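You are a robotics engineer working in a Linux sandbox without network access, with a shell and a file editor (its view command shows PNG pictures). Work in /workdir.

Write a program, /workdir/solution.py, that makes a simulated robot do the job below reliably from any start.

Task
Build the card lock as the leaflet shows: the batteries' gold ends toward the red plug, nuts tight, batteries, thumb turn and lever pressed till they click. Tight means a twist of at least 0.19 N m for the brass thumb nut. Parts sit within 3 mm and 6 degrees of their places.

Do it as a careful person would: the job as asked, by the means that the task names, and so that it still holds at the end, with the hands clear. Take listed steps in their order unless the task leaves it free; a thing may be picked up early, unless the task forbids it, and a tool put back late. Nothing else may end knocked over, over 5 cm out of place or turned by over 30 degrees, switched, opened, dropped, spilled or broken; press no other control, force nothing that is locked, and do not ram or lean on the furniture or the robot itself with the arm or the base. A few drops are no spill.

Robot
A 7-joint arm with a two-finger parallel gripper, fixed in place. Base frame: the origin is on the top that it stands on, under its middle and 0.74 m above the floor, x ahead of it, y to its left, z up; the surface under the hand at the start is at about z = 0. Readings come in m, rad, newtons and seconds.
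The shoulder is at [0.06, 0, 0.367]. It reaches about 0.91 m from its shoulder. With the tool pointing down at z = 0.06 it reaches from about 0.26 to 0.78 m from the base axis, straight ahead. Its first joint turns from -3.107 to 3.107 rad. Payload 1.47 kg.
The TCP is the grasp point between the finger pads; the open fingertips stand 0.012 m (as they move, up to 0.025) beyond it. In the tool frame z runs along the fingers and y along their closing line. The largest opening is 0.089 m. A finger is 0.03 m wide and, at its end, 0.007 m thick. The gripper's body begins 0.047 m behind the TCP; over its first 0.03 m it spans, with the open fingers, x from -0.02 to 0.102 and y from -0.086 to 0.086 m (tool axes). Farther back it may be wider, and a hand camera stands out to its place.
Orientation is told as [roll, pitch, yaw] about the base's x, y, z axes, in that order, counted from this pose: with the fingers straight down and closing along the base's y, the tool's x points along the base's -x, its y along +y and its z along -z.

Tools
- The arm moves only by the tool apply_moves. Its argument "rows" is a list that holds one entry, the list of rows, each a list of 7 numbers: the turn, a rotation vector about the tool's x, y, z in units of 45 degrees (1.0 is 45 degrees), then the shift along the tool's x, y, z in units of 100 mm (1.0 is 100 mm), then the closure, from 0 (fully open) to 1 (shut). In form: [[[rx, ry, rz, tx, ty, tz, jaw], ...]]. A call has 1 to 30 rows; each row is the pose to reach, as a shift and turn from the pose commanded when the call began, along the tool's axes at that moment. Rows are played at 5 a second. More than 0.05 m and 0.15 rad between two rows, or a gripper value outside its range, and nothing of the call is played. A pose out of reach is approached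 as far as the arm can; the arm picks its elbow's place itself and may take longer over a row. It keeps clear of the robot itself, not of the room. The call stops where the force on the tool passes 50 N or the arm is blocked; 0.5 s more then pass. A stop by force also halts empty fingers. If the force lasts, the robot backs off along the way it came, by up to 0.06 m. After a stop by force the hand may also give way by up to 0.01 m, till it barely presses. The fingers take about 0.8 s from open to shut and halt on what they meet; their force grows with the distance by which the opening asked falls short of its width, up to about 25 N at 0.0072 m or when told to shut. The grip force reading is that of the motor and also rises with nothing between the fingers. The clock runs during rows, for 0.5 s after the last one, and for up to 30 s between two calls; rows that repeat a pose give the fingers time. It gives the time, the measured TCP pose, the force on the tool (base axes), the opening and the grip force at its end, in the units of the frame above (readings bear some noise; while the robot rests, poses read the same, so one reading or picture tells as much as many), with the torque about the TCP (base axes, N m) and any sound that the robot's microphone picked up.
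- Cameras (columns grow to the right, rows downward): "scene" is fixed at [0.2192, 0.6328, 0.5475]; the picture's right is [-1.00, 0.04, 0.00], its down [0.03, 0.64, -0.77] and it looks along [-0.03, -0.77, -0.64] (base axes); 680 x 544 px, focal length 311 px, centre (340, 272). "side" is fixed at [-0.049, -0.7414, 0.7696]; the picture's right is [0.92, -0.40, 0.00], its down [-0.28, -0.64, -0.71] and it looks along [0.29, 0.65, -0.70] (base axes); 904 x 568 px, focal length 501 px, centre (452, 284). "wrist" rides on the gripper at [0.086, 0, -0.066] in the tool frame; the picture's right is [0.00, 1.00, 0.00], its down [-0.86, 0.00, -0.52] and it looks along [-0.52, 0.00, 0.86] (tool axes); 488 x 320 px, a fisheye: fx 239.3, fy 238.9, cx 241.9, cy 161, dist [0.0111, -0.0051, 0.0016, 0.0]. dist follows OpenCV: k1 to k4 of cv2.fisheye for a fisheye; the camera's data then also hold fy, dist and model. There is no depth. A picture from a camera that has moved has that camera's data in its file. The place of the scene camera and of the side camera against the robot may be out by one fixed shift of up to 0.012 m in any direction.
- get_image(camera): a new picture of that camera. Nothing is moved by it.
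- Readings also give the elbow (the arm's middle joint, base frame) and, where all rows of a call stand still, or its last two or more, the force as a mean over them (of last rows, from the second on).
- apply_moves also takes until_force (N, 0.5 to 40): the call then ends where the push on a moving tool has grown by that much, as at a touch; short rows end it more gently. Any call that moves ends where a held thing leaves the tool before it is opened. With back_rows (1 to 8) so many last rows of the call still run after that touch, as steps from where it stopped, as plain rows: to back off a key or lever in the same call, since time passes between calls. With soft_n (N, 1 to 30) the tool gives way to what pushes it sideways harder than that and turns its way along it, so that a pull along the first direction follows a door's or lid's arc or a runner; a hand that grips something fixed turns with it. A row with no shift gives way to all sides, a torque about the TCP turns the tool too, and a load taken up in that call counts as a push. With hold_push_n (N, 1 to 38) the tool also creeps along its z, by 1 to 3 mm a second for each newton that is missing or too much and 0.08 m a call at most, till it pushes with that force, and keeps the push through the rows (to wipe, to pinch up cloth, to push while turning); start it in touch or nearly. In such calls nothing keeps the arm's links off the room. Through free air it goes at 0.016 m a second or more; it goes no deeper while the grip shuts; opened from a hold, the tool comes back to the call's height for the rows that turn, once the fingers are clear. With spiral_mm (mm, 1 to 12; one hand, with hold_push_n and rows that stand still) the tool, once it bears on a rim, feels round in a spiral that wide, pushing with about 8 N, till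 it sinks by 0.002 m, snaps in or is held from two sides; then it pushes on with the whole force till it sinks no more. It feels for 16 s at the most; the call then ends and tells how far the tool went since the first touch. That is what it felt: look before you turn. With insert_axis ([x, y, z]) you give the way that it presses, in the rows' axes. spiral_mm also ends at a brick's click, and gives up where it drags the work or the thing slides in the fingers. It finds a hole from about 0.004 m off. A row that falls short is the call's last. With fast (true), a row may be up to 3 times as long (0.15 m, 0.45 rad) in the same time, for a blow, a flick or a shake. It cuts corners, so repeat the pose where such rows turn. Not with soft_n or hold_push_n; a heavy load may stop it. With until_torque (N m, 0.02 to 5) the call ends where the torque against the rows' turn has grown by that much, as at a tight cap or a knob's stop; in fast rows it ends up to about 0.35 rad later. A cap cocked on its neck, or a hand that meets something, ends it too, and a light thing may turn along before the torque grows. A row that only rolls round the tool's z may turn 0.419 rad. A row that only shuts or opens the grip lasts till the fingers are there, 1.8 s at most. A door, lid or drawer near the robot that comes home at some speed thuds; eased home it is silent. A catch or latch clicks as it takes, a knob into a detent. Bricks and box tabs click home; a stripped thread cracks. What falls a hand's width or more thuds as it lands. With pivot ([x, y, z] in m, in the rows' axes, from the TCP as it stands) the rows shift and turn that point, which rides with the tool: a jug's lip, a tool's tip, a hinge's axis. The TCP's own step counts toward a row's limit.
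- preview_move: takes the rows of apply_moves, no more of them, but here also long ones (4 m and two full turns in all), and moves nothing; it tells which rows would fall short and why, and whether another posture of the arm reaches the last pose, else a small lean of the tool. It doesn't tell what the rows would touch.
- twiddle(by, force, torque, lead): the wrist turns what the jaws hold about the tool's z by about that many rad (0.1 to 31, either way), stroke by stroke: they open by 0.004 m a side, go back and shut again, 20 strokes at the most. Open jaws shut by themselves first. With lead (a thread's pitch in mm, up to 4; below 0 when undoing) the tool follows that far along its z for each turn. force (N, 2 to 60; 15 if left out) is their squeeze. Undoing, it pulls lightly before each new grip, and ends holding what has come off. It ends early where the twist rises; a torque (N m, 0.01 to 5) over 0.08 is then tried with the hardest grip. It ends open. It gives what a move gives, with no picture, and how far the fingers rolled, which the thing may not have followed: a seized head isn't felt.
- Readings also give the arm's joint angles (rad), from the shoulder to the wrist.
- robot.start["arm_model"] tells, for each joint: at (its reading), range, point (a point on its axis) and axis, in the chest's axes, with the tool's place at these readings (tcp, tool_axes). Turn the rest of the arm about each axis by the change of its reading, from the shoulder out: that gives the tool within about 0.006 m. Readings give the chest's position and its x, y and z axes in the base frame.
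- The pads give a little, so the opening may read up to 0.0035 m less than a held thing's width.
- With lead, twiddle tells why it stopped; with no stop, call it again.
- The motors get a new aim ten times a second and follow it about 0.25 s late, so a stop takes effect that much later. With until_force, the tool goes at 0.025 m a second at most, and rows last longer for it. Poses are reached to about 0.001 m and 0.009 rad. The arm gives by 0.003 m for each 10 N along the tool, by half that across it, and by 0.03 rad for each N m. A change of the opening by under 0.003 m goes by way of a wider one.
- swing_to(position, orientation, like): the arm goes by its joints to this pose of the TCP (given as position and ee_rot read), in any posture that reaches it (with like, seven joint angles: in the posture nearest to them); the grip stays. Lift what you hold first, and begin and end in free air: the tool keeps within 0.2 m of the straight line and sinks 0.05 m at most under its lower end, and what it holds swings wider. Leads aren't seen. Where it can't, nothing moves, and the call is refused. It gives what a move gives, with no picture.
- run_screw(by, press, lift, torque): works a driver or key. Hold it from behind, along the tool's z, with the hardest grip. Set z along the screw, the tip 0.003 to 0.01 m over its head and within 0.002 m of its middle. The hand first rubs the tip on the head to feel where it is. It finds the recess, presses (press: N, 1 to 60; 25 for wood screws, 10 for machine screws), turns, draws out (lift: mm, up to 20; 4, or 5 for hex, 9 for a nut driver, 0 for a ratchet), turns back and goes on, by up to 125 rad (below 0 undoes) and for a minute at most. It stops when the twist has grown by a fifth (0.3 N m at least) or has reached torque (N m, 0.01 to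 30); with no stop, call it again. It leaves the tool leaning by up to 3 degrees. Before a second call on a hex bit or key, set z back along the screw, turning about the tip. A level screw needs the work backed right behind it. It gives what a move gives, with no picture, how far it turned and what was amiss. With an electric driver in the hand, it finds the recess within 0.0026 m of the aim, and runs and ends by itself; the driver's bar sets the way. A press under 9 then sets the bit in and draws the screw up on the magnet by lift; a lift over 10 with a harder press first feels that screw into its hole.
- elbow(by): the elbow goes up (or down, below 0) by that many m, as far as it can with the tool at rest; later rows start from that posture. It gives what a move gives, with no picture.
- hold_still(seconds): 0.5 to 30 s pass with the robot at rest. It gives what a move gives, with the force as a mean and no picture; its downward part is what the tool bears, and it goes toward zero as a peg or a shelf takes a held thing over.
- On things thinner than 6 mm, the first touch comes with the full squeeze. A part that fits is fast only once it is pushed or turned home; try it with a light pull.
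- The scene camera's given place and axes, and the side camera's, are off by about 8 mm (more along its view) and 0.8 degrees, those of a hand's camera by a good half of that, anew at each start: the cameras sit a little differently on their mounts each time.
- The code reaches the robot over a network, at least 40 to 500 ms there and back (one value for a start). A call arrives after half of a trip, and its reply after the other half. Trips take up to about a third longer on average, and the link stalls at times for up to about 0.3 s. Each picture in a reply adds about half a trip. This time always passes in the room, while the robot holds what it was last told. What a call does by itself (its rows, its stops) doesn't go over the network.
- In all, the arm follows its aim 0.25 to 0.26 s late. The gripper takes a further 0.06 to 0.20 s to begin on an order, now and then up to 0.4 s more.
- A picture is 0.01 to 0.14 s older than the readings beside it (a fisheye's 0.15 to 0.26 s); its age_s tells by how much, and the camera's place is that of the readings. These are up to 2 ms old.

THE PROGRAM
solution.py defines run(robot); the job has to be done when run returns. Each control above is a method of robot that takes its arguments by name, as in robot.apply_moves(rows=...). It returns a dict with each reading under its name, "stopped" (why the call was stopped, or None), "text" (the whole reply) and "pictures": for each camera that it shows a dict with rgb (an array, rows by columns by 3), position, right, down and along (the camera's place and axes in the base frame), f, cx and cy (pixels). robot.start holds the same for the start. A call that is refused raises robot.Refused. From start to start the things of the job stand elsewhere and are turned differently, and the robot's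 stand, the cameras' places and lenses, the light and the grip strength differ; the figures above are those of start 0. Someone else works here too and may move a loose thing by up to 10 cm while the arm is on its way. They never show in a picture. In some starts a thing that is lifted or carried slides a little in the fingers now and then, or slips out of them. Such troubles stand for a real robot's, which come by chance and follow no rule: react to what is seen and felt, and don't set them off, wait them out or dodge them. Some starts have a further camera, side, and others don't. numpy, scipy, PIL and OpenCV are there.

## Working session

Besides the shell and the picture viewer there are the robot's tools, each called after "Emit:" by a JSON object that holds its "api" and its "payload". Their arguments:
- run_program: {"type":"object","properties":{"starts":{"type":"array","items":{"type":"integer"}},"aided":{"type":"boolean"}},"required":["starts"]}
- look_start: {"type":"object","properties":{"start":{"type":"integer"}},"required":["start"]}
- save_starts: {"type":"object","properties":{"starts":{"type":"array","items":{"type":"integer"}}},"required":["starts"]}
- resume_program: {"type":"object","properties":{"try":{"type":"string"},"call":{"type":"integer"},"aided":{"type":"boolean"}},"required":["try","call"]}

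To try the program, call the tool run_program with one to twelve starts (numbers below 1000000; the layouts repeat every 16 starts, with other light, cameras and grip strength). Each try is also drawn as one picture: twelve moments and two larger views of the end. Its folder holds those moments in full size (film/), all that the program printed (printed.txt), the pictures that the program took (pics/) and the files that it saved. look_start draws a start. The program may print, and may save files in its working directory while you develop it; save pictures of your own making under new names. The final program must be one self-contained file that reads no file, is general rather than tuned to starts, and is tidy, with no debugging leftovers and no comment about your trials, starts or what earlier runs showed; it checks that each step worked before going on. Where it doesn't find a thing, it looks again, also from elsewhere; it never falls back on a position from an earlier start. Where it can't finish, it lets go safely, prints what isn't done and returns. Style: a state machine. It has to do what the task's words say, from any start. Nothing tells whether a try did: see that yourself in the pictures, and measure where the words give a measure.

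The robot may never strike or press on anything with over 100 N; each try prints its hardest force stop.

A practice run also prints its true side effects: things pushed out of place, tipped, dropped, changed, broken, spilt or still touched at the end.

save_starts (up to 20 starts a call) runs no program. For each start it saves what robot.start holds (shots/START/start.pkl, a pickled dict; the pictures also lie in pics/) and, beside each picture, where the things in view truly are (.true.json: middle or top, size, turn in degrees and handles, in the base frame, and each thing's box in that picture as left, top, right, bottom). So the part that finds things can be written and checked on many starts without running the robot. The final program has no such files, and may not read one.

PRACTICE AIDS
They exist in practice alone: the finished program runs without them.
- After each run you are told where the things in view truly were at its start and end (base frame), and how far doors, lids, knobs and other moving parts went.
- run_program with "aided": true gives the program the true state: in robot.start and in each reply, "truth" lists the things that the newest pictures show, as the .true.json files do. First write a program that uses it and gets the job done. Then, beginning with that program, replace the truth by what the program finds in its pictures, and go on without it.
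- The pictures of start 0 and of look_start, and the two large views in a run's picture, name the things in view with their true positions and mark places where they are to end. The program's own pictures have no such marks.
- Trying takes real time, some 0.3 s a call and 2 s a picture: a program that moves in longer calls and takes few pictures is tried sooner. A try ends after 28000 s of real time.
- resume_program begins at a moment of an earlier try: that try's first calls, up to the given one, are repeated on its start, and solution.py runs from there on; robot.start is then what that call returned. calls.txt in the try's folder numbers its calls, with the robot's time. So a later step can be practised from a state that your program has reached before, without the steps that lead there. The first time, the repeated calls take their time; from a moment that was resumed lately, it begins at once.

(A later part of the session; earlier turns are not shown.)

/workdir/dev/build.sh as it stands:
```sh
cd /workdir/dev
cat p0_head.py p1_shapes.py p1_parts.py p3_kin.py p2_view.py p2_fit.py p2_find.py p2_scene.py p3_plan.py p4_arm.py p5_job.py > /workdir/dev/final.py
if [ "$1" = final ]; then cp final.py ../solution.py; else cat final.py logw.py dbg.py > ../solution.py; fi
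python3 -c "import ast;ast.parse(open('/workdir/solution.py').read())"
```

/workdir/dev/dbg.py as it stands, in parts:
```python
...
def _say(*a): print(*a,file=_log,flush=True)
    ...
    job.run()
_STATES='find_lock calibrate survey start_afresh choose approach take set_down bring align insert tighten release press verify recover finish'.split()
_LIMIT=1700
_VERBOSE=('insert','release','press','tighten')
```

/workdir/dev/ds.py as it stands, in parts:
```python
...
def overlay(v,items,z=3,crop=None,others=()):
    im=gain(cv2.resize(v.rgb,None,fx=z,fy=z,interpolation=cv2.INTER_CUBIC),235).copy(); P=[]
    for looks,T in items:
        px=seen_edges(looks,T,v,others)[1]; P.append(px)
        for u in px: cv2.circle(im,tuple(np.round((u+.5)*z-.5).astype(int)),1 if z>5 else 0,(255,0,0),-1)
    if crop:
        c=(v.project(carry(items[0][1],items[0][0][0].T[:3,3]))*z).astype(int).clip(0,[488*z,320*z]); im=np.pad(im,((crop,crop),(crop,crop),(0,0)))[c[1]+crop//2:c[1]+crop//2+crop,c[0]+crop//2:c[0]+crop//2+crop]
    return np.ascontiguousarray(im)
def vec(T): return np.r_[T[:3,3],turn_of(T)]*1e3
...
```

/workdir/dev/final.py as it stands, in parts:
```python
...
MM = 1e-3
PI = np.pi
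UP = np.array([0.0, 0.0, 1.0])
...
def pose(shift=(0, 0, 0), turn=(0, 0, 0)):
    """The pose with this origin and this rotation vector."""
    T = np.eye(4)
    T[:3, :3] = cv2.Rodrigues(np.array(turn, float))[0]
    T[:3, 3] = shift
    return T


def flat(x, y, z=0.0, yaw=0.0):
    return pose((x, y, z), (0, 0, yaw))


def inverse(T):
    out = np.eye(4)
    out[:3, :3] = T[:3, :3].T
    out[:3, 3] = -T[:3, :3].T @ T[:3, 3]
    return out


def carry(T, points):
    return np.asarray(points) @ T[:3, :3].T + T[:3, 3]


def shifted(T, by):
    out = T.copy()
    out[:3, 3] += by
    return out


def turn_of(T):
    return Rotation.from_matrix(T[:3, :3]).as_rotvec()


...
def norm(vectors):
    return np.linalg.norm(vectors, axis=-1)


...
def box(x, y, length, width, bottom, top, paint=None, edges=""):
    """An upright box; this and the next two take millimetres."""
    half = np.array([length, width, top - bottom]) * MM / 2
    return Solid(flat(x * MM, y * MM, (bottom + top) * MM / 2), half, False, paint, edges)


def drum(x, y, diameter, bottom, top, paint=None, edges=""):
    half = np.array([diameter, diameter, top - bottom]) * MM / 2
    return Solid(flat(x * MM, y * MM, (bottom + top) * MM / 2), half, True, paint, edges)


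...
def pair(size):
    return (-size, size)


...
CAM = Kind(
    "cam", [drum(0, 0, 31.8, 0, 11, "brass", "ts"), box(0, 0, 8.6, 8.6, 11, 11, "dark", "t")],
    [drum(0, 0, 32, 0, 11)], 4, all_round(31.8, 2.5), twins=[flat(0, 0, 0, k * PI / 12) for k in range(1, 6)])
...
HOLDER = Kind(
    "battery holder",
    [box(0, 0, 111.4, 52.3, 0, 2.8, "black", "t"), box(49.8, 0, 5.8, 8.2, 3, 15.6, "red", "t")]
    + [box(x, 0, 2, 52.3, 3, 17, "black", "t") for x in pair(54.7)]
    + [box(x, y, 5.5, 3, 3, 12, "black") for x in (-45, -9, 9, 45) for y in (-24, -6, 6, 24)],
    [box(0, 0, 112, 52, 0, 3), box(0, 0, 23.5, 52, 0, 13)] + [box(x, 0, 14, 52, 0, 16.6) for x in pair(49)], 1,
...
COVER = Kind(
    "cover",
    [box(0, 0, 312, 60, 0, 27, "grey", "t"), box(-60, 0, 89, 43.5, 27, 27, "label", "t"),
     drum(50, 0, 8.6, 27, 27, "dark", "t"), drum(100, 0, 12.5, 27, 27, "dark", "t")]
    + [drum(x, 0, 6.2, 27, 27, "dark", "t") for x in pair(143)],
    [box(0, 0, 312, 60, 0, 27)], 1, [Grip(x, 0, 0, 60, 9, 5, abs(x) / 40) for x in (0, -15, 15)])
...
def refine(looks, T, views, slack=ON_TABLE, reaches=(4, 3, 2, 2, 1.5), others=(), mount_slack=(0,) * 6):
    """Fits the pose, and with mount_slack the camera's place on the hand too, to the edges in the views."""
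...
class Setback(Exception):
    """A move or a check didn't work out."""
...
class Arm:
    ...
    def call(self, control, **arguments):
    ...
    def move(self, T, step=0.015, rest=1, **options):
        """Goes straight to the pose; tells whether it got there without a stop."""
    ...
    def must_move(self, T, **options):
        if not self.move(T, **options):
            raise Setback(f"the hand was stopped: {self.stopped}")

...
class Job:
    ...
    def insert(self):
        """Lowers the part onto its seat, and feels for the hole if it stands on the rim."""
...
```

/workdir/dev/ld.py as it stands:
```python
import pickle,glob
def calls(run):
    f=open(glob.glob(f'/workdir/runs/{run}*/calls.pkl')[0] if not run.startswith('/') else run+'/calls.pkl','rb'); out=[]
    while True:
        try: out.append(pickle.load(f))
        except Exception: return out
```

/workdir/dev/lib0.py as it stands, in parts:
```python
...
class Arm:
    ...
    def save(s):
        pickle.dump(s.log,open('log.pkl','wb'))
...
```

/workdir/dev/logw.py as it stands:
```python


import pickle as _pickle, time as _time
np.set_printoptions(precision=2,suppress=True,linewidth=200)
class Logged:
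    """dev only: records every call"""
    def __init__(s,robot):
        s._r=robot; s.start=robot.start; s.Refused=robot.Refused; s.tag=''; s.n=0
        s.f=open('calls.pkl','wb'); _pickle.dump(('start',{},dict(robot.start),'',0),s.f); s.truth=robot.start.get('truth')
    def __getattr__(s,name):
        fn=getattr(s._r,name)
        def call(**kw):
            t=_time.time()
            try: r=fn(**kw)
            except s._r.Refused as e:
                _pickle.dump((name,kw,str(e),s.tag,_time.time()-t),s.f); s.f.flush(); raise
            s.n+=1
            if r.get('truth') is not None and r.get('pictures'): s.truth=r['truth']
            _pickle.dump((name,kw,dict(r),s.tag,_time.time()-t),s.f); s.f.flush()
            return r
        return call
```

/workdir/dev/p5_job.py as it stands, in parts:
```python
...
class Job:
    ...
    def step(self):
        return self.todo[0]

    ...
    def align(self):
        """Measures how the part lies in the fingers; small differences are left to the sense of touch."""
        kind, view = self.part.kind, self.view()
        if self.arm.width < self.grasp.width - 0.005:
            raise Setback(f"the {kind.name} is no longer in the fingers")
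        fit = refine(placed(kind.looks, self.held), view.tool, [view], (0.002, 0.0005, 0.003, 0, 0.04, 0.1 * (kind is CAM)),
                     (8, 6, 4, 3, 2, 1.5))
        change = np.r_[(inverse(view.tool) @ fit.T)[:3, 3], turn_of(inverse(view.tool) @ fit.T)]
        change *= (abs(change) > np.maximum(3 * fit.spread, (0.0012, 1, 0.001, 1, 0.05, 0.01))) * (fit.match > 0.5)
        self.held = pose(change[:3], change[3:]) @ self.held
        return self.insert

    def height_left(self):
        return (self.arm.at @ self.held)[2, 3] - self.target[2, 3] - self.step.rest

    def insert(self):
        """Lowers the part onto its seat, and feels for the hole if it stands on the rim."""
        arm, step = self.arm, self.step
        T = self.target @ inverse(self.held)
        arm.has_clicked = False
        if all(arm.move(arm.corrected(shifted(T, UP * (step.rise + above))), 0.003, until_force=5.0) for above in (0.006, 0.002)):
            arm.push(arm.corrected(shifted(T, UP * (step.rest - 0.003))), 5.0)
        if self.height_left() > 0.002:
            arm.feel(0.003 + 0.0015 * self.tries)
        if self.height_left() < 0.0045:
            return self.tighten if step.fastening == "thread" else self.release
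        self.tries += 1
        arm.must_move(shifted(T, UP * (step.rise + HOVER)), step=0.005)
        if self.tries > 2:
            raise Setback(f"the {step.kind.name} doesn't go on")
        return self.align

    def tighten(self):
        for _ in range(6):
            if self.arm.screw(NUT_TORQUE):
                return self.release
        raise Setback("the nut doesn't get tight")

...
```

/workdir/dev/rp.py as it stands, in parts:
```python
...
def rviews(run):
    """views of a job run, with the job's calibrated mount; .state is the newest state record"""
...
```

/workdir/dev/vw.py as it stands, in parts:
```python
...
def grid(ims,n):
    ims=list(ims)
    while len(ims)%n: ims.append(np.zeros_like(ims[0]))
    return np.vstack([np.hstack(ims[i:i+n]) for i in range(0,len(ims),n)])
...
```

```bash
cd /workdir; cut -c1-220 runs/022_start55/log.txt
```

```text
base [ 275.98 -200.02    0.  ] -1.5708939467647147
up aim [0. 0. 2.] at [0.07 0.35 1.9 ] [4. 2. 5.] F [ 0.   0.1 -2.6] [0.0, -0.01, 0.01] [([0.276, -0.2, 0.062], -90.0)]
ax1 0.5 aim [0.  0.5 2. ] at [0.07 0.35 1.9 ] [4. 2. 5.] F [ 0.2  0.  -2.5] [-0.03, 0.01, 0.01] [([0.276, -0.2, 0.062], -90.0)]
ax1 1 aim [0. 1. 2.] at [-0.39  0.98  2.1 ] [ 2.  4. -2.] F [ 0.2 -1.5 -2.7] [-0.01, -0.03, -0.22] [([0.277, -0.2, 0.063], -90.0)]
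ax1 1.5 aim [0.  1.5 2. ] at [0.27 1.18 1.  ] [ 2.  2. -2.] F [-0.5 -2.7 -1.9] [-0.06, 0.03, -0.17] [([0.277, -0.2, 0.062], -90.0)]
ax1 2 aim [0. 2. 2.] at [0.27 1.18 0.9 ] [ 2.  2. -2.] F [-0.2 -3.  -2.1] [-0.06, 0.01, -0.21] [([0.277, -0.2, 0.062], -90.0)]
ax1 2.5 aim [0.  2.5 2. ] at [0.17 1.12 0.8 ] [ 0.  2. -2.] F [ 0.4 -5.5 -2.1] [-0.17, 0.04, -0.15] [([0.277, -0.2, 0.062], -90.0)]
ax1 3 aim [0. 3. 2.] at [0.11 1.12 0.7 ] [ 0.  4. -2.] F [ 0.1 -5.3 -2.4] [-0.24, 0.03, -0.22] [([0.277, -0.2, 0.061], -90.0)]
ax1 1.5 aim [0.  1.5 2. ] at [0.28 1.18 1.5 ] [ 2.  5. -2.] F [-0.1 -2.7 -2.9] [-0.01, -0.02, -0.21] [([0.277, -0.2, 0.062], -90.0)]
ax1 0 aim [0. 0. 2.] at [0.31 1.08 1.9 ] [2. 4. 0.] F [ 0.4 -1.  -2.7] [0.02, -0.02, -0.11] [([0.277, -0.201, 0.062], -90.0)]
ax1 -0.5 aim [ 0.  -0.5  2. ] at [ 0.64 -0.25  1.9 ] [4. 3. 3.] F [ 0.1  0.2 -2.6] [0.01, 0.02, -0.05] [([0.276, -0.201, 0.062], -90.0)]
ax1 -1 aim [ 0. -1.  2.] at [ 0.64 -0.25  1.9 ] [4. 3. 3.] F [-0.1  0.6 -2.7] [-0.02, 0.0, -0.07] [([0.276, -0.201, 0.063], -90.0)]
ax1 -1.5 aim [ 0.  -1.5  2. ] at [ 0.64 -0.25  1.9 ] [4. 3. 3.] F [-0.1  0.2 -2.8] [0.01, 0.0, -0.04] [([0.276, -0.201, 0.062], -90.0)]
ax1 -2 aim [ 0. -2.  2.] at [ 0.17 -0.99  2.  ] [ 3.  2. -2.] F [ 0.6  1.3 -2.6] [0.02, 0.01, -0.21] [([0.275, -0.2, 0.063], -90.0)]
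ax1 -2.5 aim [ 0.  -2.5  2. ] at [ 0.77 -0.98  1.9 ] [3. 2. 0.] F [ 0.5  2.8 -2.9] [0.03, -0.01, -0.2] [([0.275, -0.201, 0.062], -90.0)]
ax1 -3 aim [ 0. -3.  2.] at [ 0.87 -0.98  2.  ] [3. 2. 0.] F [-1.3  4.5 -3.4] [0.01, -0.05, -0.23] [([0.275, -0.201, 0.062], -90.0)]
ax1 -1.5 aim [ 0.  -1.5  2. ] at [ 0.87 -0.88  2.1 ] [3. 2. 0.] F [-0.2  1.2 -2.9] [-0.04, -0.04, -0.15] [([0.275, -0.201, 0.063], -90.0)]
ax1 0 aim [0. 0. 2.] at [0.27 0.45 2.2 ] [4. 2. 5.] F [ 0.2  0.  -2.9] [0.02, 0.01, 0.02] [([0.276, -0.201, 0.063], -90.0)]
ax0 0.5 aim [ 0.5 -0.   2. ] at [0.91 0.39 1.1 ] [2. 4. 3.] F [-2.5 -0.6 -3. ] [0.01, 0.02, -0.02] [([0.276, -0.201, 0.062], -90.0)]
ax0 1 aim [1. 0. 2.] at [0.91 0.39 1.1 ] [2. 4. 3.] F [-2.6 -0.4 -3. ] [-0.02, 0.0, -0.03] [([0.276, -0.201, 0.062], -90.0)]
ax0 1.5 aim [1.5 0.  2. ] at [0.91 0.39 1.1 ] [2. 4. 5.] F [-4.2  0.3 -2.3] [0.16, -0.02, -0.05] [([0.276, -0.201, 0.062], -90.0)]
ax0 2 aim [ 2. -0.  2.] at [0.91 0.39 1.  ] [2. 4. 5.] F [-3.7 -0.2 -2.7] [0.11, 0.0, 0.02] [([0.276, -0.201, 0.062], -90.0)]
ax0 2.5 aim [2.5 0.  2. ] at [0.94 0.09 1.  ] [2. 3. 7.] F [-6.2  0.6 -2.2] [-0.03, -0.02, -0.06] [([0.276, -0.201, 0.061], -90.0)]
ax0 3 aim [ 3. -0.  2.] at [0.88 0.03 1.1 ] [-0.  5.  7.] F [-6.2  0.6 -3.9] [0.24, -0.03, 0.03] [([0.276, -0.201, 0.062], -90.0)]
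ax0 1.5 aim [1.5 0.  2. ] at [0.94 0.09 1.  ] [2. 3. 7.] F [-4.   0.4 -2.8] [-0.15, 0.02, -0.05] [([0.276, -0.201, 0.062], -90.0)]
ax0 0 aim [0. 0. 2.] at [0.07 0.46 1.8 ] [1. 2. 3.] F [-0.2 -0.4 -2.6] [0.01, -0.03, -0.04] [([0.277, -0.2, 0.062], -90.0)]
ax0 -0.5 aim [-0.5 -0.   2. ] at [0.07 0.46 1.8 ] [1. 2. 3.] F [-0.3 -0.5 -2.8] [-0.03, 0.02, -0.04] [([0.277, -0.2, 0.062], -90.0)]
ax0 -1 aim [-1. -0.  2.] at [0.07 0.46 1.8 ] [1. 2. 3.] F [ 0.2 -0.4 -2.9] [0.01, -0.03, -0.03] [([0.277, -0.2, 0.062], -90.0)]
ax0 -1.5 aim [-1.5  0.   2. ] at [-1.13  0.42  2.1 ] [3. 2. 3.] F [ 0.5  0.1 -2.6] [-0.02, 0.0, -0.03] [([0.276, -0.199, 0.063], -90.0)]
ax0 -2 aim [-2. -0.  2.] at [-1.13  0.42  2.1 ] [3. 2. 3.] F [ 0.6  0.3 -2.8] [0.02, -0.01, 0.02] [([0.276, -0.199, 0.063], -90.0)]
ax0 -2.5 aim [-2.5  0.   2. ] at [-1.33  0.95  1.4 ] [4. 2. 2.] F [ 2.4 -0.7 -2.7] [0.09, 0.0, -0.04] [([0.277, -0.199, 0.062], -90.0)]
ax0 -3 aim [-3.  0.  2.] at [-1.33  0.95  1.5 ] [4. 2. 2.] F [ 4.1 -0.1 -3.8] [0.01, 0.02, -0.06] [([0.277, -0.199, 0.062], -90.0)]
ax0 -1.5 aim [-1.5  0.   2. ] at [-1.33  0.79  1.6 ] [2. 2. 4.] F [ 0.5 -0.1 -2.9] [-0.02, 0.01, -0.08] [([0.277, -0.199, 0.062], -90.0)]
ax0 0 aim [0. 0. 2.] at [0.27 0.59 1.8 ] [2. 2. 4.] F [ 0.3 -0.4 -2.9] [0.0, -0.02, -0.06] [([0.277, -0.201, 0.062], -90.0)]
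off aim [ 0.  -1.2  2. ] at [ 0.87 -0.35  1.4 ] [4. 2. 4.] F [-0.2  0.4 -2.6] [-0.06, 0.02, -0.03] [([0.276, -0.201, 0.062], -90.0)]
    #500 t721 z77.6 F[ 0.  1. -3.] w59.8 d[ 0.9 -0.3  0.4] r[4. 3. 4.] TOUCH 
down aim [ 0.9 -0.3  0.4] at [ 1.07 -0.15  0.4 ] [4. 2. 5.] F [ 0.   0.1 -2.6] [0.02, -0.02, -0.02] [([0.276, -0.201, 0.061], -90.0)]
#501 release cover t723 r51
    #502 t724 z77.6 F[0. 0. 0.] w68.8 d[ 0.9 -0.6  0.4] r[4. 2. 5.]  
    #503 t725 z87.3 F[ 1. -0. -0.] w68.8  
    #504 t726 z127.5 F[-0.  0. -0.] w68.8  
#504 verify cover t726 r52
#506 survey thumb turn t727 r54
#506 choose thumb turn t727 r54
#509 approach thumb turn t735 r57
#517 take thumb turn t744 r65
#520 bring thumb turn t749 r67
#522 insert thumb turn t753 r71
    #523 t754 z135.7 F[-1. -0.  0.] w10.8 d[ 0.1 -0.9 20.6] r[-4.  0. -5.]  
    #524 t756 z131.4 F[-0. -0. -1.] w10.8 d[ 0.1  0.5 16.3] r[4. 4. 1.]  
    #525 t759 z115.0 F[0. 0. 1.] w10.8 d[ 0.2  0.4 -0.1] r[ 0. -3.  1.] TOUCH {'heard': 'snap'}
[([0.276, -0.2, 0.061], -90.0, 0)] [([0.276, -0.25, 0.088], 90.0, 0)]
#527 release thumb turn t759 r75
    #528 t763 z114.7 F[-1.  1.  1.] w10.8 d[ 0.4  0.5 -0.4] r[ 0. -5.  1.] TOUCH 
    #529 t764 z114.7 F[-1.  0.  0.] w17.3 d[ 0.4  0.6 -0.4] r[ 0. -5.  1.]  
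    #530 t765 z124.6 F[-1. -1. -1.] w17.3  
    #531 t767 z165.0 F[-1. -0.  0.] w17.3  
[([0.276, -0.2, 0.061], -90.0, 0)] [([0.276, -0.25, 0.088], 90.0, 0)]
#533 verify thumb turn t767 r79
```

```bash
cd /workdir && cat dev/rp.py dev/sn.py dev/vw.py && sed -n 1,60p dev/ds.py
```

```text
exec(open('/workdir/dev/ds.py').read())
def rviews(run):
    """views of a job run, with the job's calibrated mount; .state is the newest state record"""
    C=calls(run); o=f'/workdir/runs/{run}/origin.pkl'; cam=Camera(pickle.load(open(o,'rb')) if os.path.exists(o) else C[0][2]); last=C[0][2]; V=[]; st=None; n=0
    for name,kw,r,tag,_ in C[1:]:
        if name=='state': st=r; continue
        if not isinstance(r,dict): continue
        n+=1
        if 'position' in r: last=r
        if name=='get_image':
            v=View(cam,r['pictures']['wrist']['rgb'],tool_pose(last),last['grip_width']); v.tag=tag; v.index=n; v.state=st; v.width=last['grip_width']
            v.truth=[(NAMES[t['name']],tpose(t),t) for t in r.get('truth') or [] if t['name'] in NAMES]; V.append(v)
    cam.given=cam.mount; cam.mount=st['mount']; cam.table_tone=st['tone']
    return cam,V,st
"""load the current solution modules + a snapshot"""
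import pickle,glob,sys,time
src=''.join(open(f'/workdir/dev/{f}.py').read() for f in 'p0_head p1_shapes p1_parts p3_kin p2_view p2_fit p2_find p2_scene p3_plan p4_arm p5_job'.split())
exec(src)
np.set_printoptions(precision=2,suppress=True,linewidth=200)
from ld import *
from vw import grid,save,gain
_G={k:v for k,v in globals().items() if isinstance(v,Kind) or (isinstance(v,type) and v.__module__==Job.__module__)}
_G.update({f'step{i}':s for i,s in enumerate(STEPS)})
class _U(pickle.Unpickler):
    def persistent_load(s,k): return _G[k]
def snap(run,n,name):
    d,mount,tone,aim,jaw=_U(open(f'/workdir/runs/{run}/snap/{n}_{name}.pkl','rb')).load()
    C=[c for c in calls(run) if c[0]!='state' and isinstance(c[2],dict)]
    class R: start=C[0][2]
    job=Job(R); job.__dict__.update(d); job.camera.mount,job.camera.table_tone=mount,tone
    job.arm.note([c for c in C[:n+1] if 'position' in c[2]][-1][2]); job.arm.aim,job.arm.jaw=aim,jaw
    return job
def vec(T): return np.r_[T[:3,3],turn_of(T)]*1e3
import pickle,cv2,numpy as np
def load(run): return pickle.load(open(f'/workdir/runs/{run}/log.pkl','rb'))
def project(P,X):
    X=np.asarray(X,float)-P['position']
    x=X@P['right']; y=X@P['down']; z=X@P['along']
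    if P.get('model')=='fisheye':
        r=np.hypot(x,y)+1e-12; th=np.arctan2(r,z); k=P['dist']; t2=th*th
        td=th*(1+t2*(k[0]+t2*(k[1]+t2*(k[2]+t2*k[3]))))
        return np.stack([P['f']*td*x/r+P['cx'],P['fy']*td*y/r+P['cy']],-1)
    return np.stack([P['f']*x/z+P['cx'],P['f']*y/z+P['cy']],-1)
def rect(P,o,u,v,w,h,res):
    a,b=np.meshgrid((np.arange(int(w/res))+.5)*res-w/2,(np.arange(int(h/res))+.5)*res-h/2)
    X=np.array(o)+a[...,None]*np.array(u)+b[...,None]*np.array(v)
    uv=project(P,X).astype(np.float32)
    return cv2.remap(P['rgb'],uv[...,0],uv[...,1],cv2.INTER_CUBIC)
def grid(ims,n):
    ims=list(ims)
    while len(ims)%n: ims.append(np.zeros_like(ims[0]))
    return np.vstack([np.hstack(ims[i:i+n]) for i in range(0,len(ims),n)])
def save(name,im): cv2.imwrite('/workdir/v/'+name+'.png',np.ascontiguousarray(im[...,::-1]))
def gain(im,t=200):
    return np.clip(im.astype(float)*t/np.percentile(im,98),0,255).astype(np.uint8)
exec(open('/workdir/dev/tw.py').read()); exec(open('/workdir/dev/p2_view.py').read()); exec(open('/workdir/dev/p2_fit.py').read()); exec(open('/workdir/dev/p2_find.py').read()); exec(open('/workdir/dev/p2_scene.py').read())
from ld import *
from vw import grid,save,gain
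def tpose(t): return flat(*t['centre'][:2],t['foot_top_z'][0],np.radians(t['yaw']))@OFF.get(NAMES[t['name']],np.eye(4))
def views(run):
    C=calls(run); cam=Camera(C[0][2]); last=C[0][2]; V=[]
    for i,(name,kw,r,tag,_) in enumerate(C[1:]):
        if not isinstance(r,dict): continue
        if 'position' in r: last=r
        if name=='get_image' and 'wrist' in r['pictures']:
            v=View(cam,r['pictures']['wrist']['rgb'],tool_pose(last),last['grip_width']); v.tag=tag; v.index=i+1
            v.truth=[(NAMES[t['name']],tpose(t),t) for t in r.get('truth') or [] if t['name'] in NAMES]; V.append(v)
    return cam,V
def masked(v):
    im=v.rgb.copy(); e=v.free^(cv2.erode(v.free.astype(np.uint8),np.ones((3,3)))>0); im[e]=(255,0,255); return im
import os
RUNS=sorted(d for d in os.listdir('/workdir/runs') if d[:3] in('010','011'))
def lay(run): return int(run.split('start')[1])%16
def base_of(run): return U[lay(run)][-1][1]

def overlay(v,items,z=3,crop=None,others=()):
    im=gain(cv2.resize(v.rgb,None,fx=z,fy=z,interpolation=cv2.INTER_CUBIC),235).copy(); P=[]
    for looks,T in items:
        px=seen_edges(looks,T,v,others)[1]; P.append(px)
        for u in px: cv2.circle(im,tuple(np.round((u+.5)*z-.5).astype(int)),1 if z>5 else 0,(255,0,0),-1)
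    if crop:
        c=(v.project(carry(items[0][1],items[0][0][0].T[:3,3]))*z).astype(int).clip(0,[488*z,320*z]); im=np.pad(im,((crop,crop),(crop,crop),(0,0)))[c[1]+crop//2:c[1]+crop//2+crop,c[0]+crop//2:c[0]+crop//2+crop]
    return np.ascontiguousarray(im)
def vec(T): return np.r_[T[:3,3],turn_of(T)]*1e3
def calviews(run):
    cam,V=views(run); cam.mount,B=pickle.load(open('/workdir/dev/cal2.pkl','rb'))[run]; cam.table_tone=table_tone(V[:2]); return cam,V,B
def ortho(v,T,w,h,res):
    a,b=np.meshgrid((np.arange(int(w/res))+.5)*res-w/2,h/2-(np.arange(int(h/res))+.5)*res)
    return gain(sample(v.rgb,v.project(carry(T,np.dstack([a,b,a*0]))),cv2.INTER_CUBIC),225)

PAL=np.array([(190,170,120),(120,105,70),(220,220,220),(30,30,30),(0,60,255),(0,200,0),(255,0,0),(255,220,0),(200,90,30),(255,170,255)])
def classes(v): return ((v.colours@PAL)*np.where(v.free,1,.4)[...,None]).clip(0,255).astype(np.uint8)
```

```bash
cd /workdir && cat > dev/t50.py <<'E'
import sys; sys.path.insert(0,'/workdir/dev')
exec(open('/workdir/dev/rp.py').read())
run=sys.argv[1]
cam,V,st=rviews(run); B=st['base']; seat=B@flat(0,0,.047); ims=[]
for v in V:
    if v.tag[0] in('verify','align') and v.tag[2]<=5:
        if v.tag[0]=='align' and v.tag[1]=='cover': continue
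        f=refine(COVER.looks,seat,[v],(.002,.002,0,0,0,.02),(4,3,2,1.5,1.5))
        g=refine([box(50,0,7,4,70,86,None,'t')]+[drum(x,0,5.8,74,89,None,'t') for x in pair(143)]+[box(100,0,8,8,74,91,None,'s')],B,[v],(.002,.002,0,0,0,.005),(3,2,1.5,1.5))
        D=inverse(seat)@f.T
        print(v.index,v.tag,vec(D)[[0,1,5]],'at pin',(carry(D,(.05,0,0))-(.05,0,0))[:2]*1e3,round(f.match,2),f.count,(f.spread*1e3)[[0,1,5]],'| pins',vec(inverse(B)@g.T)[[0,1,5]],round(g.match,2),g.count,[t[2]['centre'] for t in v.truth if t[0] is COVER])
        ims.append(overlay(v,[(COVER.looks,f.T)],2))
save('a',grid(ims[:4],2))
E
python3 dev/t50.py 020_start55; python3 dev/t50.py 022_start55;python3 dev/t50.py 020_start55 >/dev/null
```

```text
435 ('verify', 'cover', 5) [-0.56 -0.74 -2.09] at pin [-0.56 -0.84] 0.89 227 [0.05 0.03 0.45] | pins [ 0.01 -0.16 -0.09] 0.77 16 [[0.275, -0.2, 0.061]]
451 ('align', 'nut', 4) [ 0.17 -0.29  4.55] at pin [ 0.17 -0.06] 0.72 103 [0.05 0.14 1.43] | pins [-0.22  1.11 -1.  ] 0.57 12 [[0.275, -0.2, 0.061]]
460 ('verify', 'nut', 4) [-0.32 -1.08 -2.66] at pin [-0.32 -1.21] 0.84 217 [0.04 0.05 0.76] | pins [ 0.67  0.36 -0.32] 0.85 11 [[0.275, -0.2, 0.061]]
500 ('align', 'nut', 3) [ 0.27 -0.15 -8.22] at pin [ 0.27 -0.57] 0.74 170 [0.04 0.05 0.62] | pins [0.18 0.45 0.19] 0.57 46 [[0.275, -0.2, 0.061]]
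510 ('verify', 'nut', 3) [ 0.22 -0.59 -2.93] at pin [ 0.22 -0.73] 0.79 260 [0.07 0.04 0.46] | pins [ 0.7   0.08 -2.09] 0.68 45 [[0.275, -0.2, 0.06]]
528 ('align', 'thumb turn', 2) [-0.01 -0.85 -0.6 ] at pin [-0.01 -0.88] 0.8 317 [0.05 0.03 0.36] | pins [ 0.45 -0.39  4.85] 0.74 49 [[0.275, -0.2, 0.06]]
544 ('verify', 'thumb turn', 2) [-0.29 -0.89  0.2 ] at pin [-0.29 -0.88] 0.78 305 [0.06 0.03 0.4 ] | pins [ 0.24 -0.66  5.14] 0.66 44 [[0.275, -0.2, 0.06]]
561 ('align', 'lever', 1) [-0.46 -1.18  2.48] at pin [-0.46 -1.06] 0.75 269 [0.08 0.05 0.62] | pins [ 0.48  0.54 -1.42] 0.53 41 [[0.275, -0.2, 0.06]]
570 ('verify', 'lever', 1) [-0.19 -0.85  2.05] at pin [-0.19 -0.74] 0.74 260 [0.08 0.05 0.61] | pins [ 0.44 -1.11 -3.55] 0.45 40 [[0.275, -0.2, 0.06]]
76 ('verify', 'cover', 5) [ 0.46 -0.27  5.4 ] at pin [ 0.46 -0.  ] 0.9 226 [0.05 0.03 0.43] | pins [0.34 0.26 0.14] 0.66 16 [[0.276, -0.201, 0.061]]
105 ('verify', 'thumb turn', 2) [0.17 0.18 6.55] at pin [0.17 0.5 ] 0.89 309 [0.05 0.03 0.38] | pins [ 0.3   0.38 -2.67] 0.62 45 [[0.276, -0.2, 0.061]]
```

View /workdir/v/a.png

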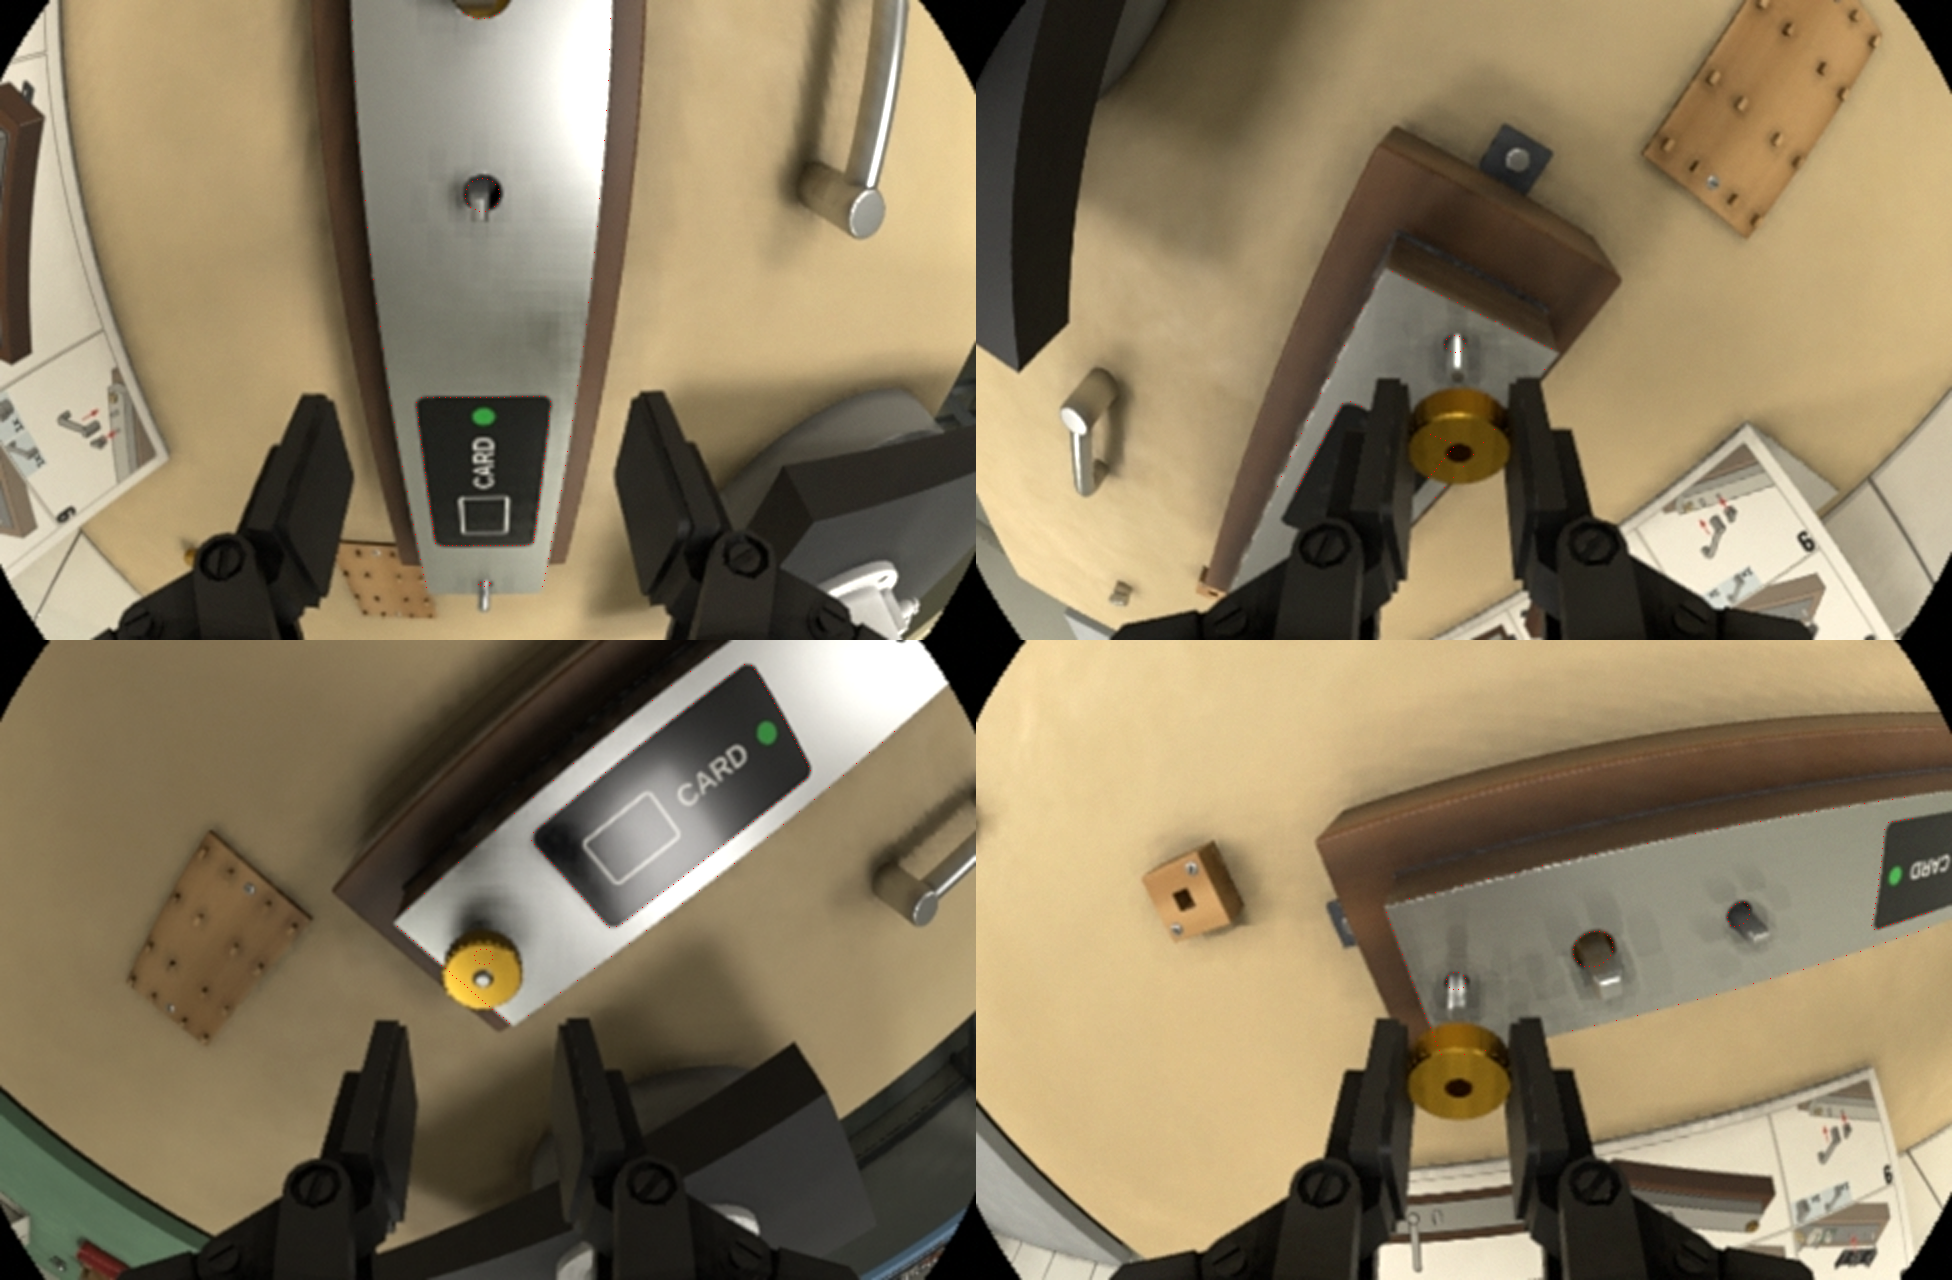

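```bash
cd /workdir && cat > dev/exp.py <<'E'
arm=job.arm; lock=job.scene.base.T; X,Y=lock[:3,0],lock[:3,1]
def err(): 
    D=inverse(job.target)@arm.at@job.held; return D
def rep(tag):
    D=err(); A=inverse(job.target)@arm.aim@job.held
    _say(tag,'aim',(A[:3,3]*1e3).round(1),'at',(D[:3,3]*1e3).round(2),(turn_of(D)*1e3).round(),'F',(lock[:3,:3].T@arm.force).round(1),arm.stopped[:30])
def through(poses,rest=1):
    rows=[[*(turn_of(inverse(arm.aim)@T)/(PI/4)).tolist(),*((inverse(arm.aim)@T)[:3,3]/0.1).tolist(),arm.jaw] for T in poses]
    arm.call('apply_moves',rows=[rows+rows[-1:]*rest]); arm.aim=poses[-1]
T0=shifted(job.target@inverse(job.held),UP*0.0015)
for k in range(2):
  for w in (X,-X,Y,-Y):
    arm.move(T0); arm.move(shifted(T0,w*0.006),0.0005,until_force=4.0); rep('probe')
def learn(T):
    off=inverse(arm.at)@T0; return T@pose(0.7*off[:3,3],0.7*turn_of(off))
for name,det in (('plain',lambda T:[T]),('up',lambda T:[shifted(T,UP*0.006)]*2+[T]),('side',lambda T:[shifted(T,UP*0.004+(X+Y)*0.002)]*2+[T]),
                 ('jig',lambda T:[shifted(T,(UP+X+Y)*0.002)]*2+[shifted(T,-(X+Y)*0.002)]*2+[T]),('yaw',lambda T:[shifted(T,UP*0.005+(X+Y)*0.002)@flat(0,0,0,0.015)]*2+[T])):
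    arm.move(shifted(T0,-Y*0.002)); T=T0
    for k in range(7):
        through(det(T)); rep(name); T=learn(T)
E
bash dev/build.sh
```

```text
(no output)
```

Emit:
{"api": "resume_program", "payload": {"try": "020_start55", "call": 430, "aided": false}}

```text
start 55: the program ran to its end; ended at 724 s after 57 calls; force stops 0; side effects: kl cover is still touched; picture: runs/023_start55/film.png
truly, at the start (base frame, m): square spindle middle [0.236, -0.46, 0.027], turned -90.0 degrees; brass cam middle [0.294, -0.563, 0.006], turned 25.0 degrees; motor unit middle [0.162, -0.543, 0.009], turned -13.0 degrees; reader board middle [0.471, 0.183, 0.007], turned -163.0 degrees; battery holder middle [0.221, 0.315, 0.009], turned 97.0 degrees; lock cover middle [0.397, -0.238, 0.014], turned 95.0 degrees; blue battery middle [0.44, 0.112, 0.007], turned 158.0 degrees; blue battery middle [0.407, -0.036, 0.007], turned 130.0 degrees; blue battery middle [0.172, -0.006, 0.007], turned 58.0 degrees; blue battery middle [0.399, -0.006, 0.007], turned 1.0 degrees; brass thumb nut middle [0.533, 0.077, 0.007], turned 61.0 degrees; brass thumb nut middle [0.329, -0.665, 0.007], turned 18.0 degrees; thumb turn middle [0.127, -0.615, 0.014], turned 137.0 degrees; lever handle middle [0.115, -0.292, 0.02], turned 178.0 degrees; leaflet middle [0.572, -0.278, 0.133], turned -94.0 degrees
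truly, at the end (base frame, m): square spindle middle [0.276, -0.3, 0.07], turned -88.0 degrees; brass cam middle [0.277, -0.3, 0.064], turned 2.0 degrees; motor unit middle [0.276, -0.25, 0.056], turned 90.0 degrees; lock cover middle [0.276, -0.201, 0.062], turned -90.0 degrees; brass thumb nut middle [0.533, 0.077, 0.007], turned 61.0 degrees; brass thumb nut middle [0.329, -0.665, 0.007], turned 18.0 degrees; thumb turn middle [0.127, -0.615, 0.014], turned 137.0 degrees; lever handle middle [0.115, -0.292, 0.02], turned 178.0 degrees; leaflet middle [0.572, -0.278, 0.133], turned -94.0 degrees
```

```bash
cd /workdir; cut -c1-220 runs/023_start55/log.txt | grep -v "^    #"
```

```text
probe aim [1.  0.3 0.6] at [1.04 0.29 0.6 ] [2. 3. 5.] F [-0.3  0.6 -2.5] stopped in row 7: the force on
probe aim [-1.2  0.9  2.2] at [-1.25  0.86  2.2 ] [-2. -4.  0.] F [ 0.8 -0.4 -1.6] stopped in row 8: the force on
probe aim [0.  1.3 1.5] at [0.01 1.31 1.5 ] [ 3.  4. -2.] F [ 0.6 -0.6 -2.8] stopped in row 8: the force on
probe aim [ 0.9 -1.   1.7] at [ 0.88 -1.02  1.7 ] [ 2. -5. -2.] F [-0.4  1.2 -2.8] stopped in row 7: the force on
probe aim [ 1. -0.  1.] at [ 1.03 -0.02  1.  ] [-5. -0.  5.] F [-0.   0.7 -1.9] stopped in row 9: the force on
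probe aim [-1.4  0.1  2.7] at [-1.39  0.08  2.7 ] [ 2.  4. -2.] F [ 0.4 -0.5 -2.4] stopped in row 7: the force on
probe aim [0.3 1.4 0.2] at [0.31 1.41 0.2 ] [ 3.  4. -2.] F [ 0.2 -0.6 -2.8] stopped in row 6: the force on
probe aim [ 0.4 -1.1  2.5] at [ 0.38 -1.14  2.5 ] [-2. -5. -2.] F [-0.7  1.3 -3. ] stopped in row 6: the force on
plain aim [0.  0.  1.5] at [-0.15  0.16  0.4 ] [-2. -4. -2.] F [-0.7 -0.5 -1.6] 
plain aim [ 0.1 -0.1  2.3] at [-0.03  0.03  2.1 ] [-0.  2.  5.] F [ 0.5  0.7 -3. ] 
plain aim [ 0.1 -0.1  1.8] at [-0.33 -0.07  0.9 ] [-0.  2.  5.] F [-0.8 -0.7 -2.3] 
plain aim [ 0.4 -0.1  2.3] at [-0.33 -0.08  1.2 ] [ 0.  2. -4.] F [-0.3  0.4 -2.6] 
plain aim [ 0.6 -0.   2.5] at [0.07 0.02 1.4 ] [ 0.  2. -4.] F [ 0.5 -0.4 -2.3] 
plain aim [ 0.5 -0.   2.6] at [ 0.07 -0.07  1.8 ] [-0.  2.  5.] F [-0.4  0.1 -3.7] 
plain aim [0.5 0.  2.3] at [ 0.15 -0.2   2.  ] [-4. -4. -2.] F [-0.3  0.1 -2.4] 
up aim [0.  0.  1.5] at [-0.35  0.2   1.3 ] [-4. -4. -2.] F [ 0.  -0.4 -2.5] 
up aim [ 0.2 -0.1  1.6] at [-0.56 -0.01  0.9 ] [2. 3. 7.] F [-0.4 -0.9 -2.7] 
up aim [ 0.6 -0.1  2.1] at [ 0.24 -0.42  1.9 ] [ 2.  3. -2.] F [ 0.2  0.  -2.8] 
up aim [0.5 0.2 1.8] at [0.52 0.7  1.2 ] [-4. -3. -2.] F [ 0.1  0.2 -3. ] 
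up aim [ 0.1 -0.3  2. ] at [-0.07 -0.41  1.8 ] [2. 0. 3.] F [-1.3 -0.1 -2.3] 
up aim [ 0.2 -0.   1.8] at [-0.17 -0.41  1.  ] [2. 0. 3.] F [ 0.1 -0.3 -1.8] 
up aim [0.3 0.2 2.1] at [0.37 0.38 1.6 ] [ 2.  2. -5.] F [-0.3  0.3 -3.9] 
side aim [0.  0.  1.5] at [-0.37  0.49  0.5 ] [2. 0. 3.] F [-0.2 -0.2 -3.1] 
side aim [ 0.3 -0.3  2.2] at [-0.03 -0.61  1.4 ] [2. 2. 2.] F [-1.   0.7 -2.2] 
side aim [0.3 0.1 2.3] at [0.56 0.13 1.9 ] [-3. -1.  0.] F [-0.1 -0.1 -3.1] 
side aim [-0.1 -0.   2. ] at [-1.07 -0.27  1.4 ] [-3. -0.  0.] F [-0.1  0.6 -1.8] 
side aim [0.6 0.2 2.1] at [0.66 0.03 1.5 ] [-3. -1.  0.] F [-0.6  1.3 -2.9] 
side aim [0.2 0.2 2.1] at [0.66 0.23 1.7 ] [-3. -1.  0.] F [ 0.6 -0.2 -2.1] 
side aim [-0.3 -0.   1.9] at [-0.87  0.18  1.1 ] [5. 0. 0.] F [-0.1 -0.6 -3. ] 
jig aim [0.  0.  1.5] at [-0.73 -0.12  1.4 ] [5. 2. 0.] F [ 0.2  0.1 -2.1] 
jig aim [0.5 0.1 1.6] at [ 0.79 -0.19  1.8 ] [-7. -2.  0.] F [ 0.3  0.4 -1.7] 
jig aim [-0.   0.2  1.4] at [-0.83 -0.02  0.7 ] [5. 2. 0.] F [ 0.5  0.5 -2.3] 
jig aim [0.5 0.2 1.9] at [-0.71 -0.49  0.8 ] [-7. -2.  0.] F [ 0.9 -0.2 -2.1] 
jig aim [1.  0.6 2.4] at [0.33 0.68 2.3 ] [5. 0. 0.] F [-0.6 -0.2 -3. ] 
jig aim [0.8 0.1 1.9] at [-0.29  0.46  1.3 ] [-2.  4.  0.] F [-0.5 -0.2 -2.3] 
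jig aim [ 1.  -0.2  2. ] at [-0.09 -0.44  1.  ] [-2.  4.  0.] F [ 0.8  0.  -4.3] 
yaw aim [0.  0.  1.5] at [-1.23 -0.24  1.1 ] [-2.  2. -2.] F [-0.1 -0.  -3.7] 
yaw aim [0.9 0.2 1.8] at [0.59 0.49 0.9 ] [ 2. -2.  5.] F [ 0.3  0.7 -2.4] 
yaw aim [ 0.4 -0.2  2.2] at [ 0.09 -0.48  1.6 ] [-0. -2. -4.] F [ 0.1 -0.7 -2.5] 
yaw aim [0.4 0.2 2.1] at [ 0.07 -0.41  2.4 ] [2. 2. 3.] F [ 1.3  0.2 -2.5] 
yaw aim [0.3 0.5 1.5] at [-1.03 -0.14  1.  ] [-2.  2. -4.] F [-0.2  0.7 -3.6] 
yaw aim [1.1 0.5 1.9] at [ 0.57 -0.03  1.7 ] [-5.  2.  3.] F [ 0.2 -0.6 -2.7] 
yaw aim [0.7 0.6 1.7] at [0.79 0.23 1.6 ] [ 0. -2.  3.] F [-0.4  0.9 -2.7] 
```

```bash
cd /workdir && python3 - <<'E'
import re
p='dev/p5_job.py'; s=open(p).read()
s=s.replace('''            return self.tighten if step.fastening == "thread" else self.release
''','''            return self.tighten if step.fastening == "thread" else self.centre if step.kind is COVER else self.release
''')
s=s.replace('''    def tighten(self):
''','''    def centre(self):
        """Feels the ends of the cover's play on the studs and holds it midway: the thumb turn's catch needs that."""
        arm, axes = self.arm, self.target[:3, :2].T
        hole = carry(self.held, (0.05, 0, 0))
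        T = shifted(self.target @ inverse(self.held), UP * (self.height_left() + 0.0015))
        middle = np.zeros(2)
        for k, sign in itertools.product((0, 1), (1, -1)):
            arm.must_move(T)
            if arm.move(shifted(T, sign * 0.007 * axes[k]), 0.0005, until_force=4.0):
                raise Setback("the cover isn't on its studs")
            middle[k] += axes[k] @ carry(arm.at, hole) / 2
        for count in range(20):
            arm.must_move(T)
            miss = middle - axes @ carry(arm.at, hole)
            print("centre", miss / MM, self.height_left() / MM)
            if norm(miss) < 0.00015 + 0.00001 * count:
                break
            T = shifted(T, 0.6 * miss @ axes)
        return self.release

    def tighten(self):
''')
s=s.replace('''(0.002, 0.0005, 0.003, 0, 0.04, 0.1 * (kind is CAM)),
                     (8, 6, 4, 3, 2, 1.5))''','''
                     (0.002, 0.0005, 0.003, 0, 0.04 * (kind in (HOLDER, COVER)), 0.1 * (kind is CAM)), (8, 6, 4, 3, 2, 1.5))''').replace('[view], \n','[view],\n')
open(p,'w').write(s)
p='dev/dbg.py'; s=open(p).read()
s=s.replace("align insert tighten","align insert centre tighten").replace("_VERBOSE=('insert',","_VERBOSE=('insert','centre',")
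open(p,'w').write(s)
E
cat > dev/exp.py <<'E'
state=job.centre
while state: state=state()
E
bash dev/build.sh
```

```text
(no output)
```

Emit:
{"api": "resume_program", "payload": {"try": "020_start55", "call": 430, "aided": true}}

```text
start 55: the program ran to its end; ended at 1158 s after 155 calls; force stops 0; side effects: none; picture: runs/024_start55/film.png
truly, at the start (base frame, m): square spindle middle [0.236, -0.46, 0.027], turned -90.0 degrees; brass cam middle [0.294, -0.563, 0.006], turned 25.0 degrees; motor unit middle [0.162, -0.543, 0.009], turned -13.0 degrees; reader board middle [0.471, 0.183, 0.007], turned -163.0 degrees; battery holder middle [0.221, 0.315, 0.009], turned 97.0 degrees; lock cover middle [0.397, -0.238, 0.014], turned 95.0 degrees; blue battery middle [0.44, 0.112, 0.007], turned 158.0 degrees; blue battery middle [0.407, -0.036, 0.007], turned 130.0 degrees; blue battery middle [0.172, -0.006, 0.007], turned 58.0 degrees; blue battery middle [0.399, -0.006, 0.007], turned 1.0 degrees; brass thumb nut middle [0.533, 0.077, 0.007], turned 61.0 degrees; brass thumb nut middle [0.329, -0.665, 0.007], turned 18.0 degrees; thumb turn middle [0.127, -0.615, 0.014], turned 137.0 degrees; lever handle middle [0.115, -0.292, 0.02], turned 178.0 degrees; leaflet middle [0.572, -0.278, 0.133], turned -94.0 degrees
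truly, at the end (base frame, m): square spindle middle [0.276, -0.3, 0.07], turned -88.0 degrees; lock cover middle [0.276, -0.2, 0.06], turned -90.0 degrees; brass thumb nut middle [0.276, -0.057, 0.081], turned 10.0 degrees; brass thumb nut middle [0.276, -0.343, 0.081], turned -10.0 degrees; thumb turn middle [0.276, -0.25, 0.088], turned 90.0 degrees; lever handle middle [0.327, -0.3, 0.094], turned -90.0 degrees; leaflet middle [0.572, -0.278, 0.133], turned -94.0 degrees
centre [1.16 0.21] 1.2996827327928921
centre [-0.58 -0.16] 1.39939101004935
centre [-0.58 -0.16] 1.39939101004935
centre [-0.58 -0.16] 1.39939101004935
centre [ 0.62 -0.66] 1.6993910100493448
centre [0.06 0.81] 1.6996827327928898
centre [0.12 0.84] 1.6993910100493448
centre [ 0.72 -0.46] 1.0993910100493414
centre [-0.18  0.04] 1.39939101004935
cover 1.09 0.91 0.3 False
nut 0.78 0.82 0.3 False
nut 0.74 0.82 0.5 False
thumb turn 0.85 0.55 1.1 True
lever 0.84 0.75 0.5 True
```

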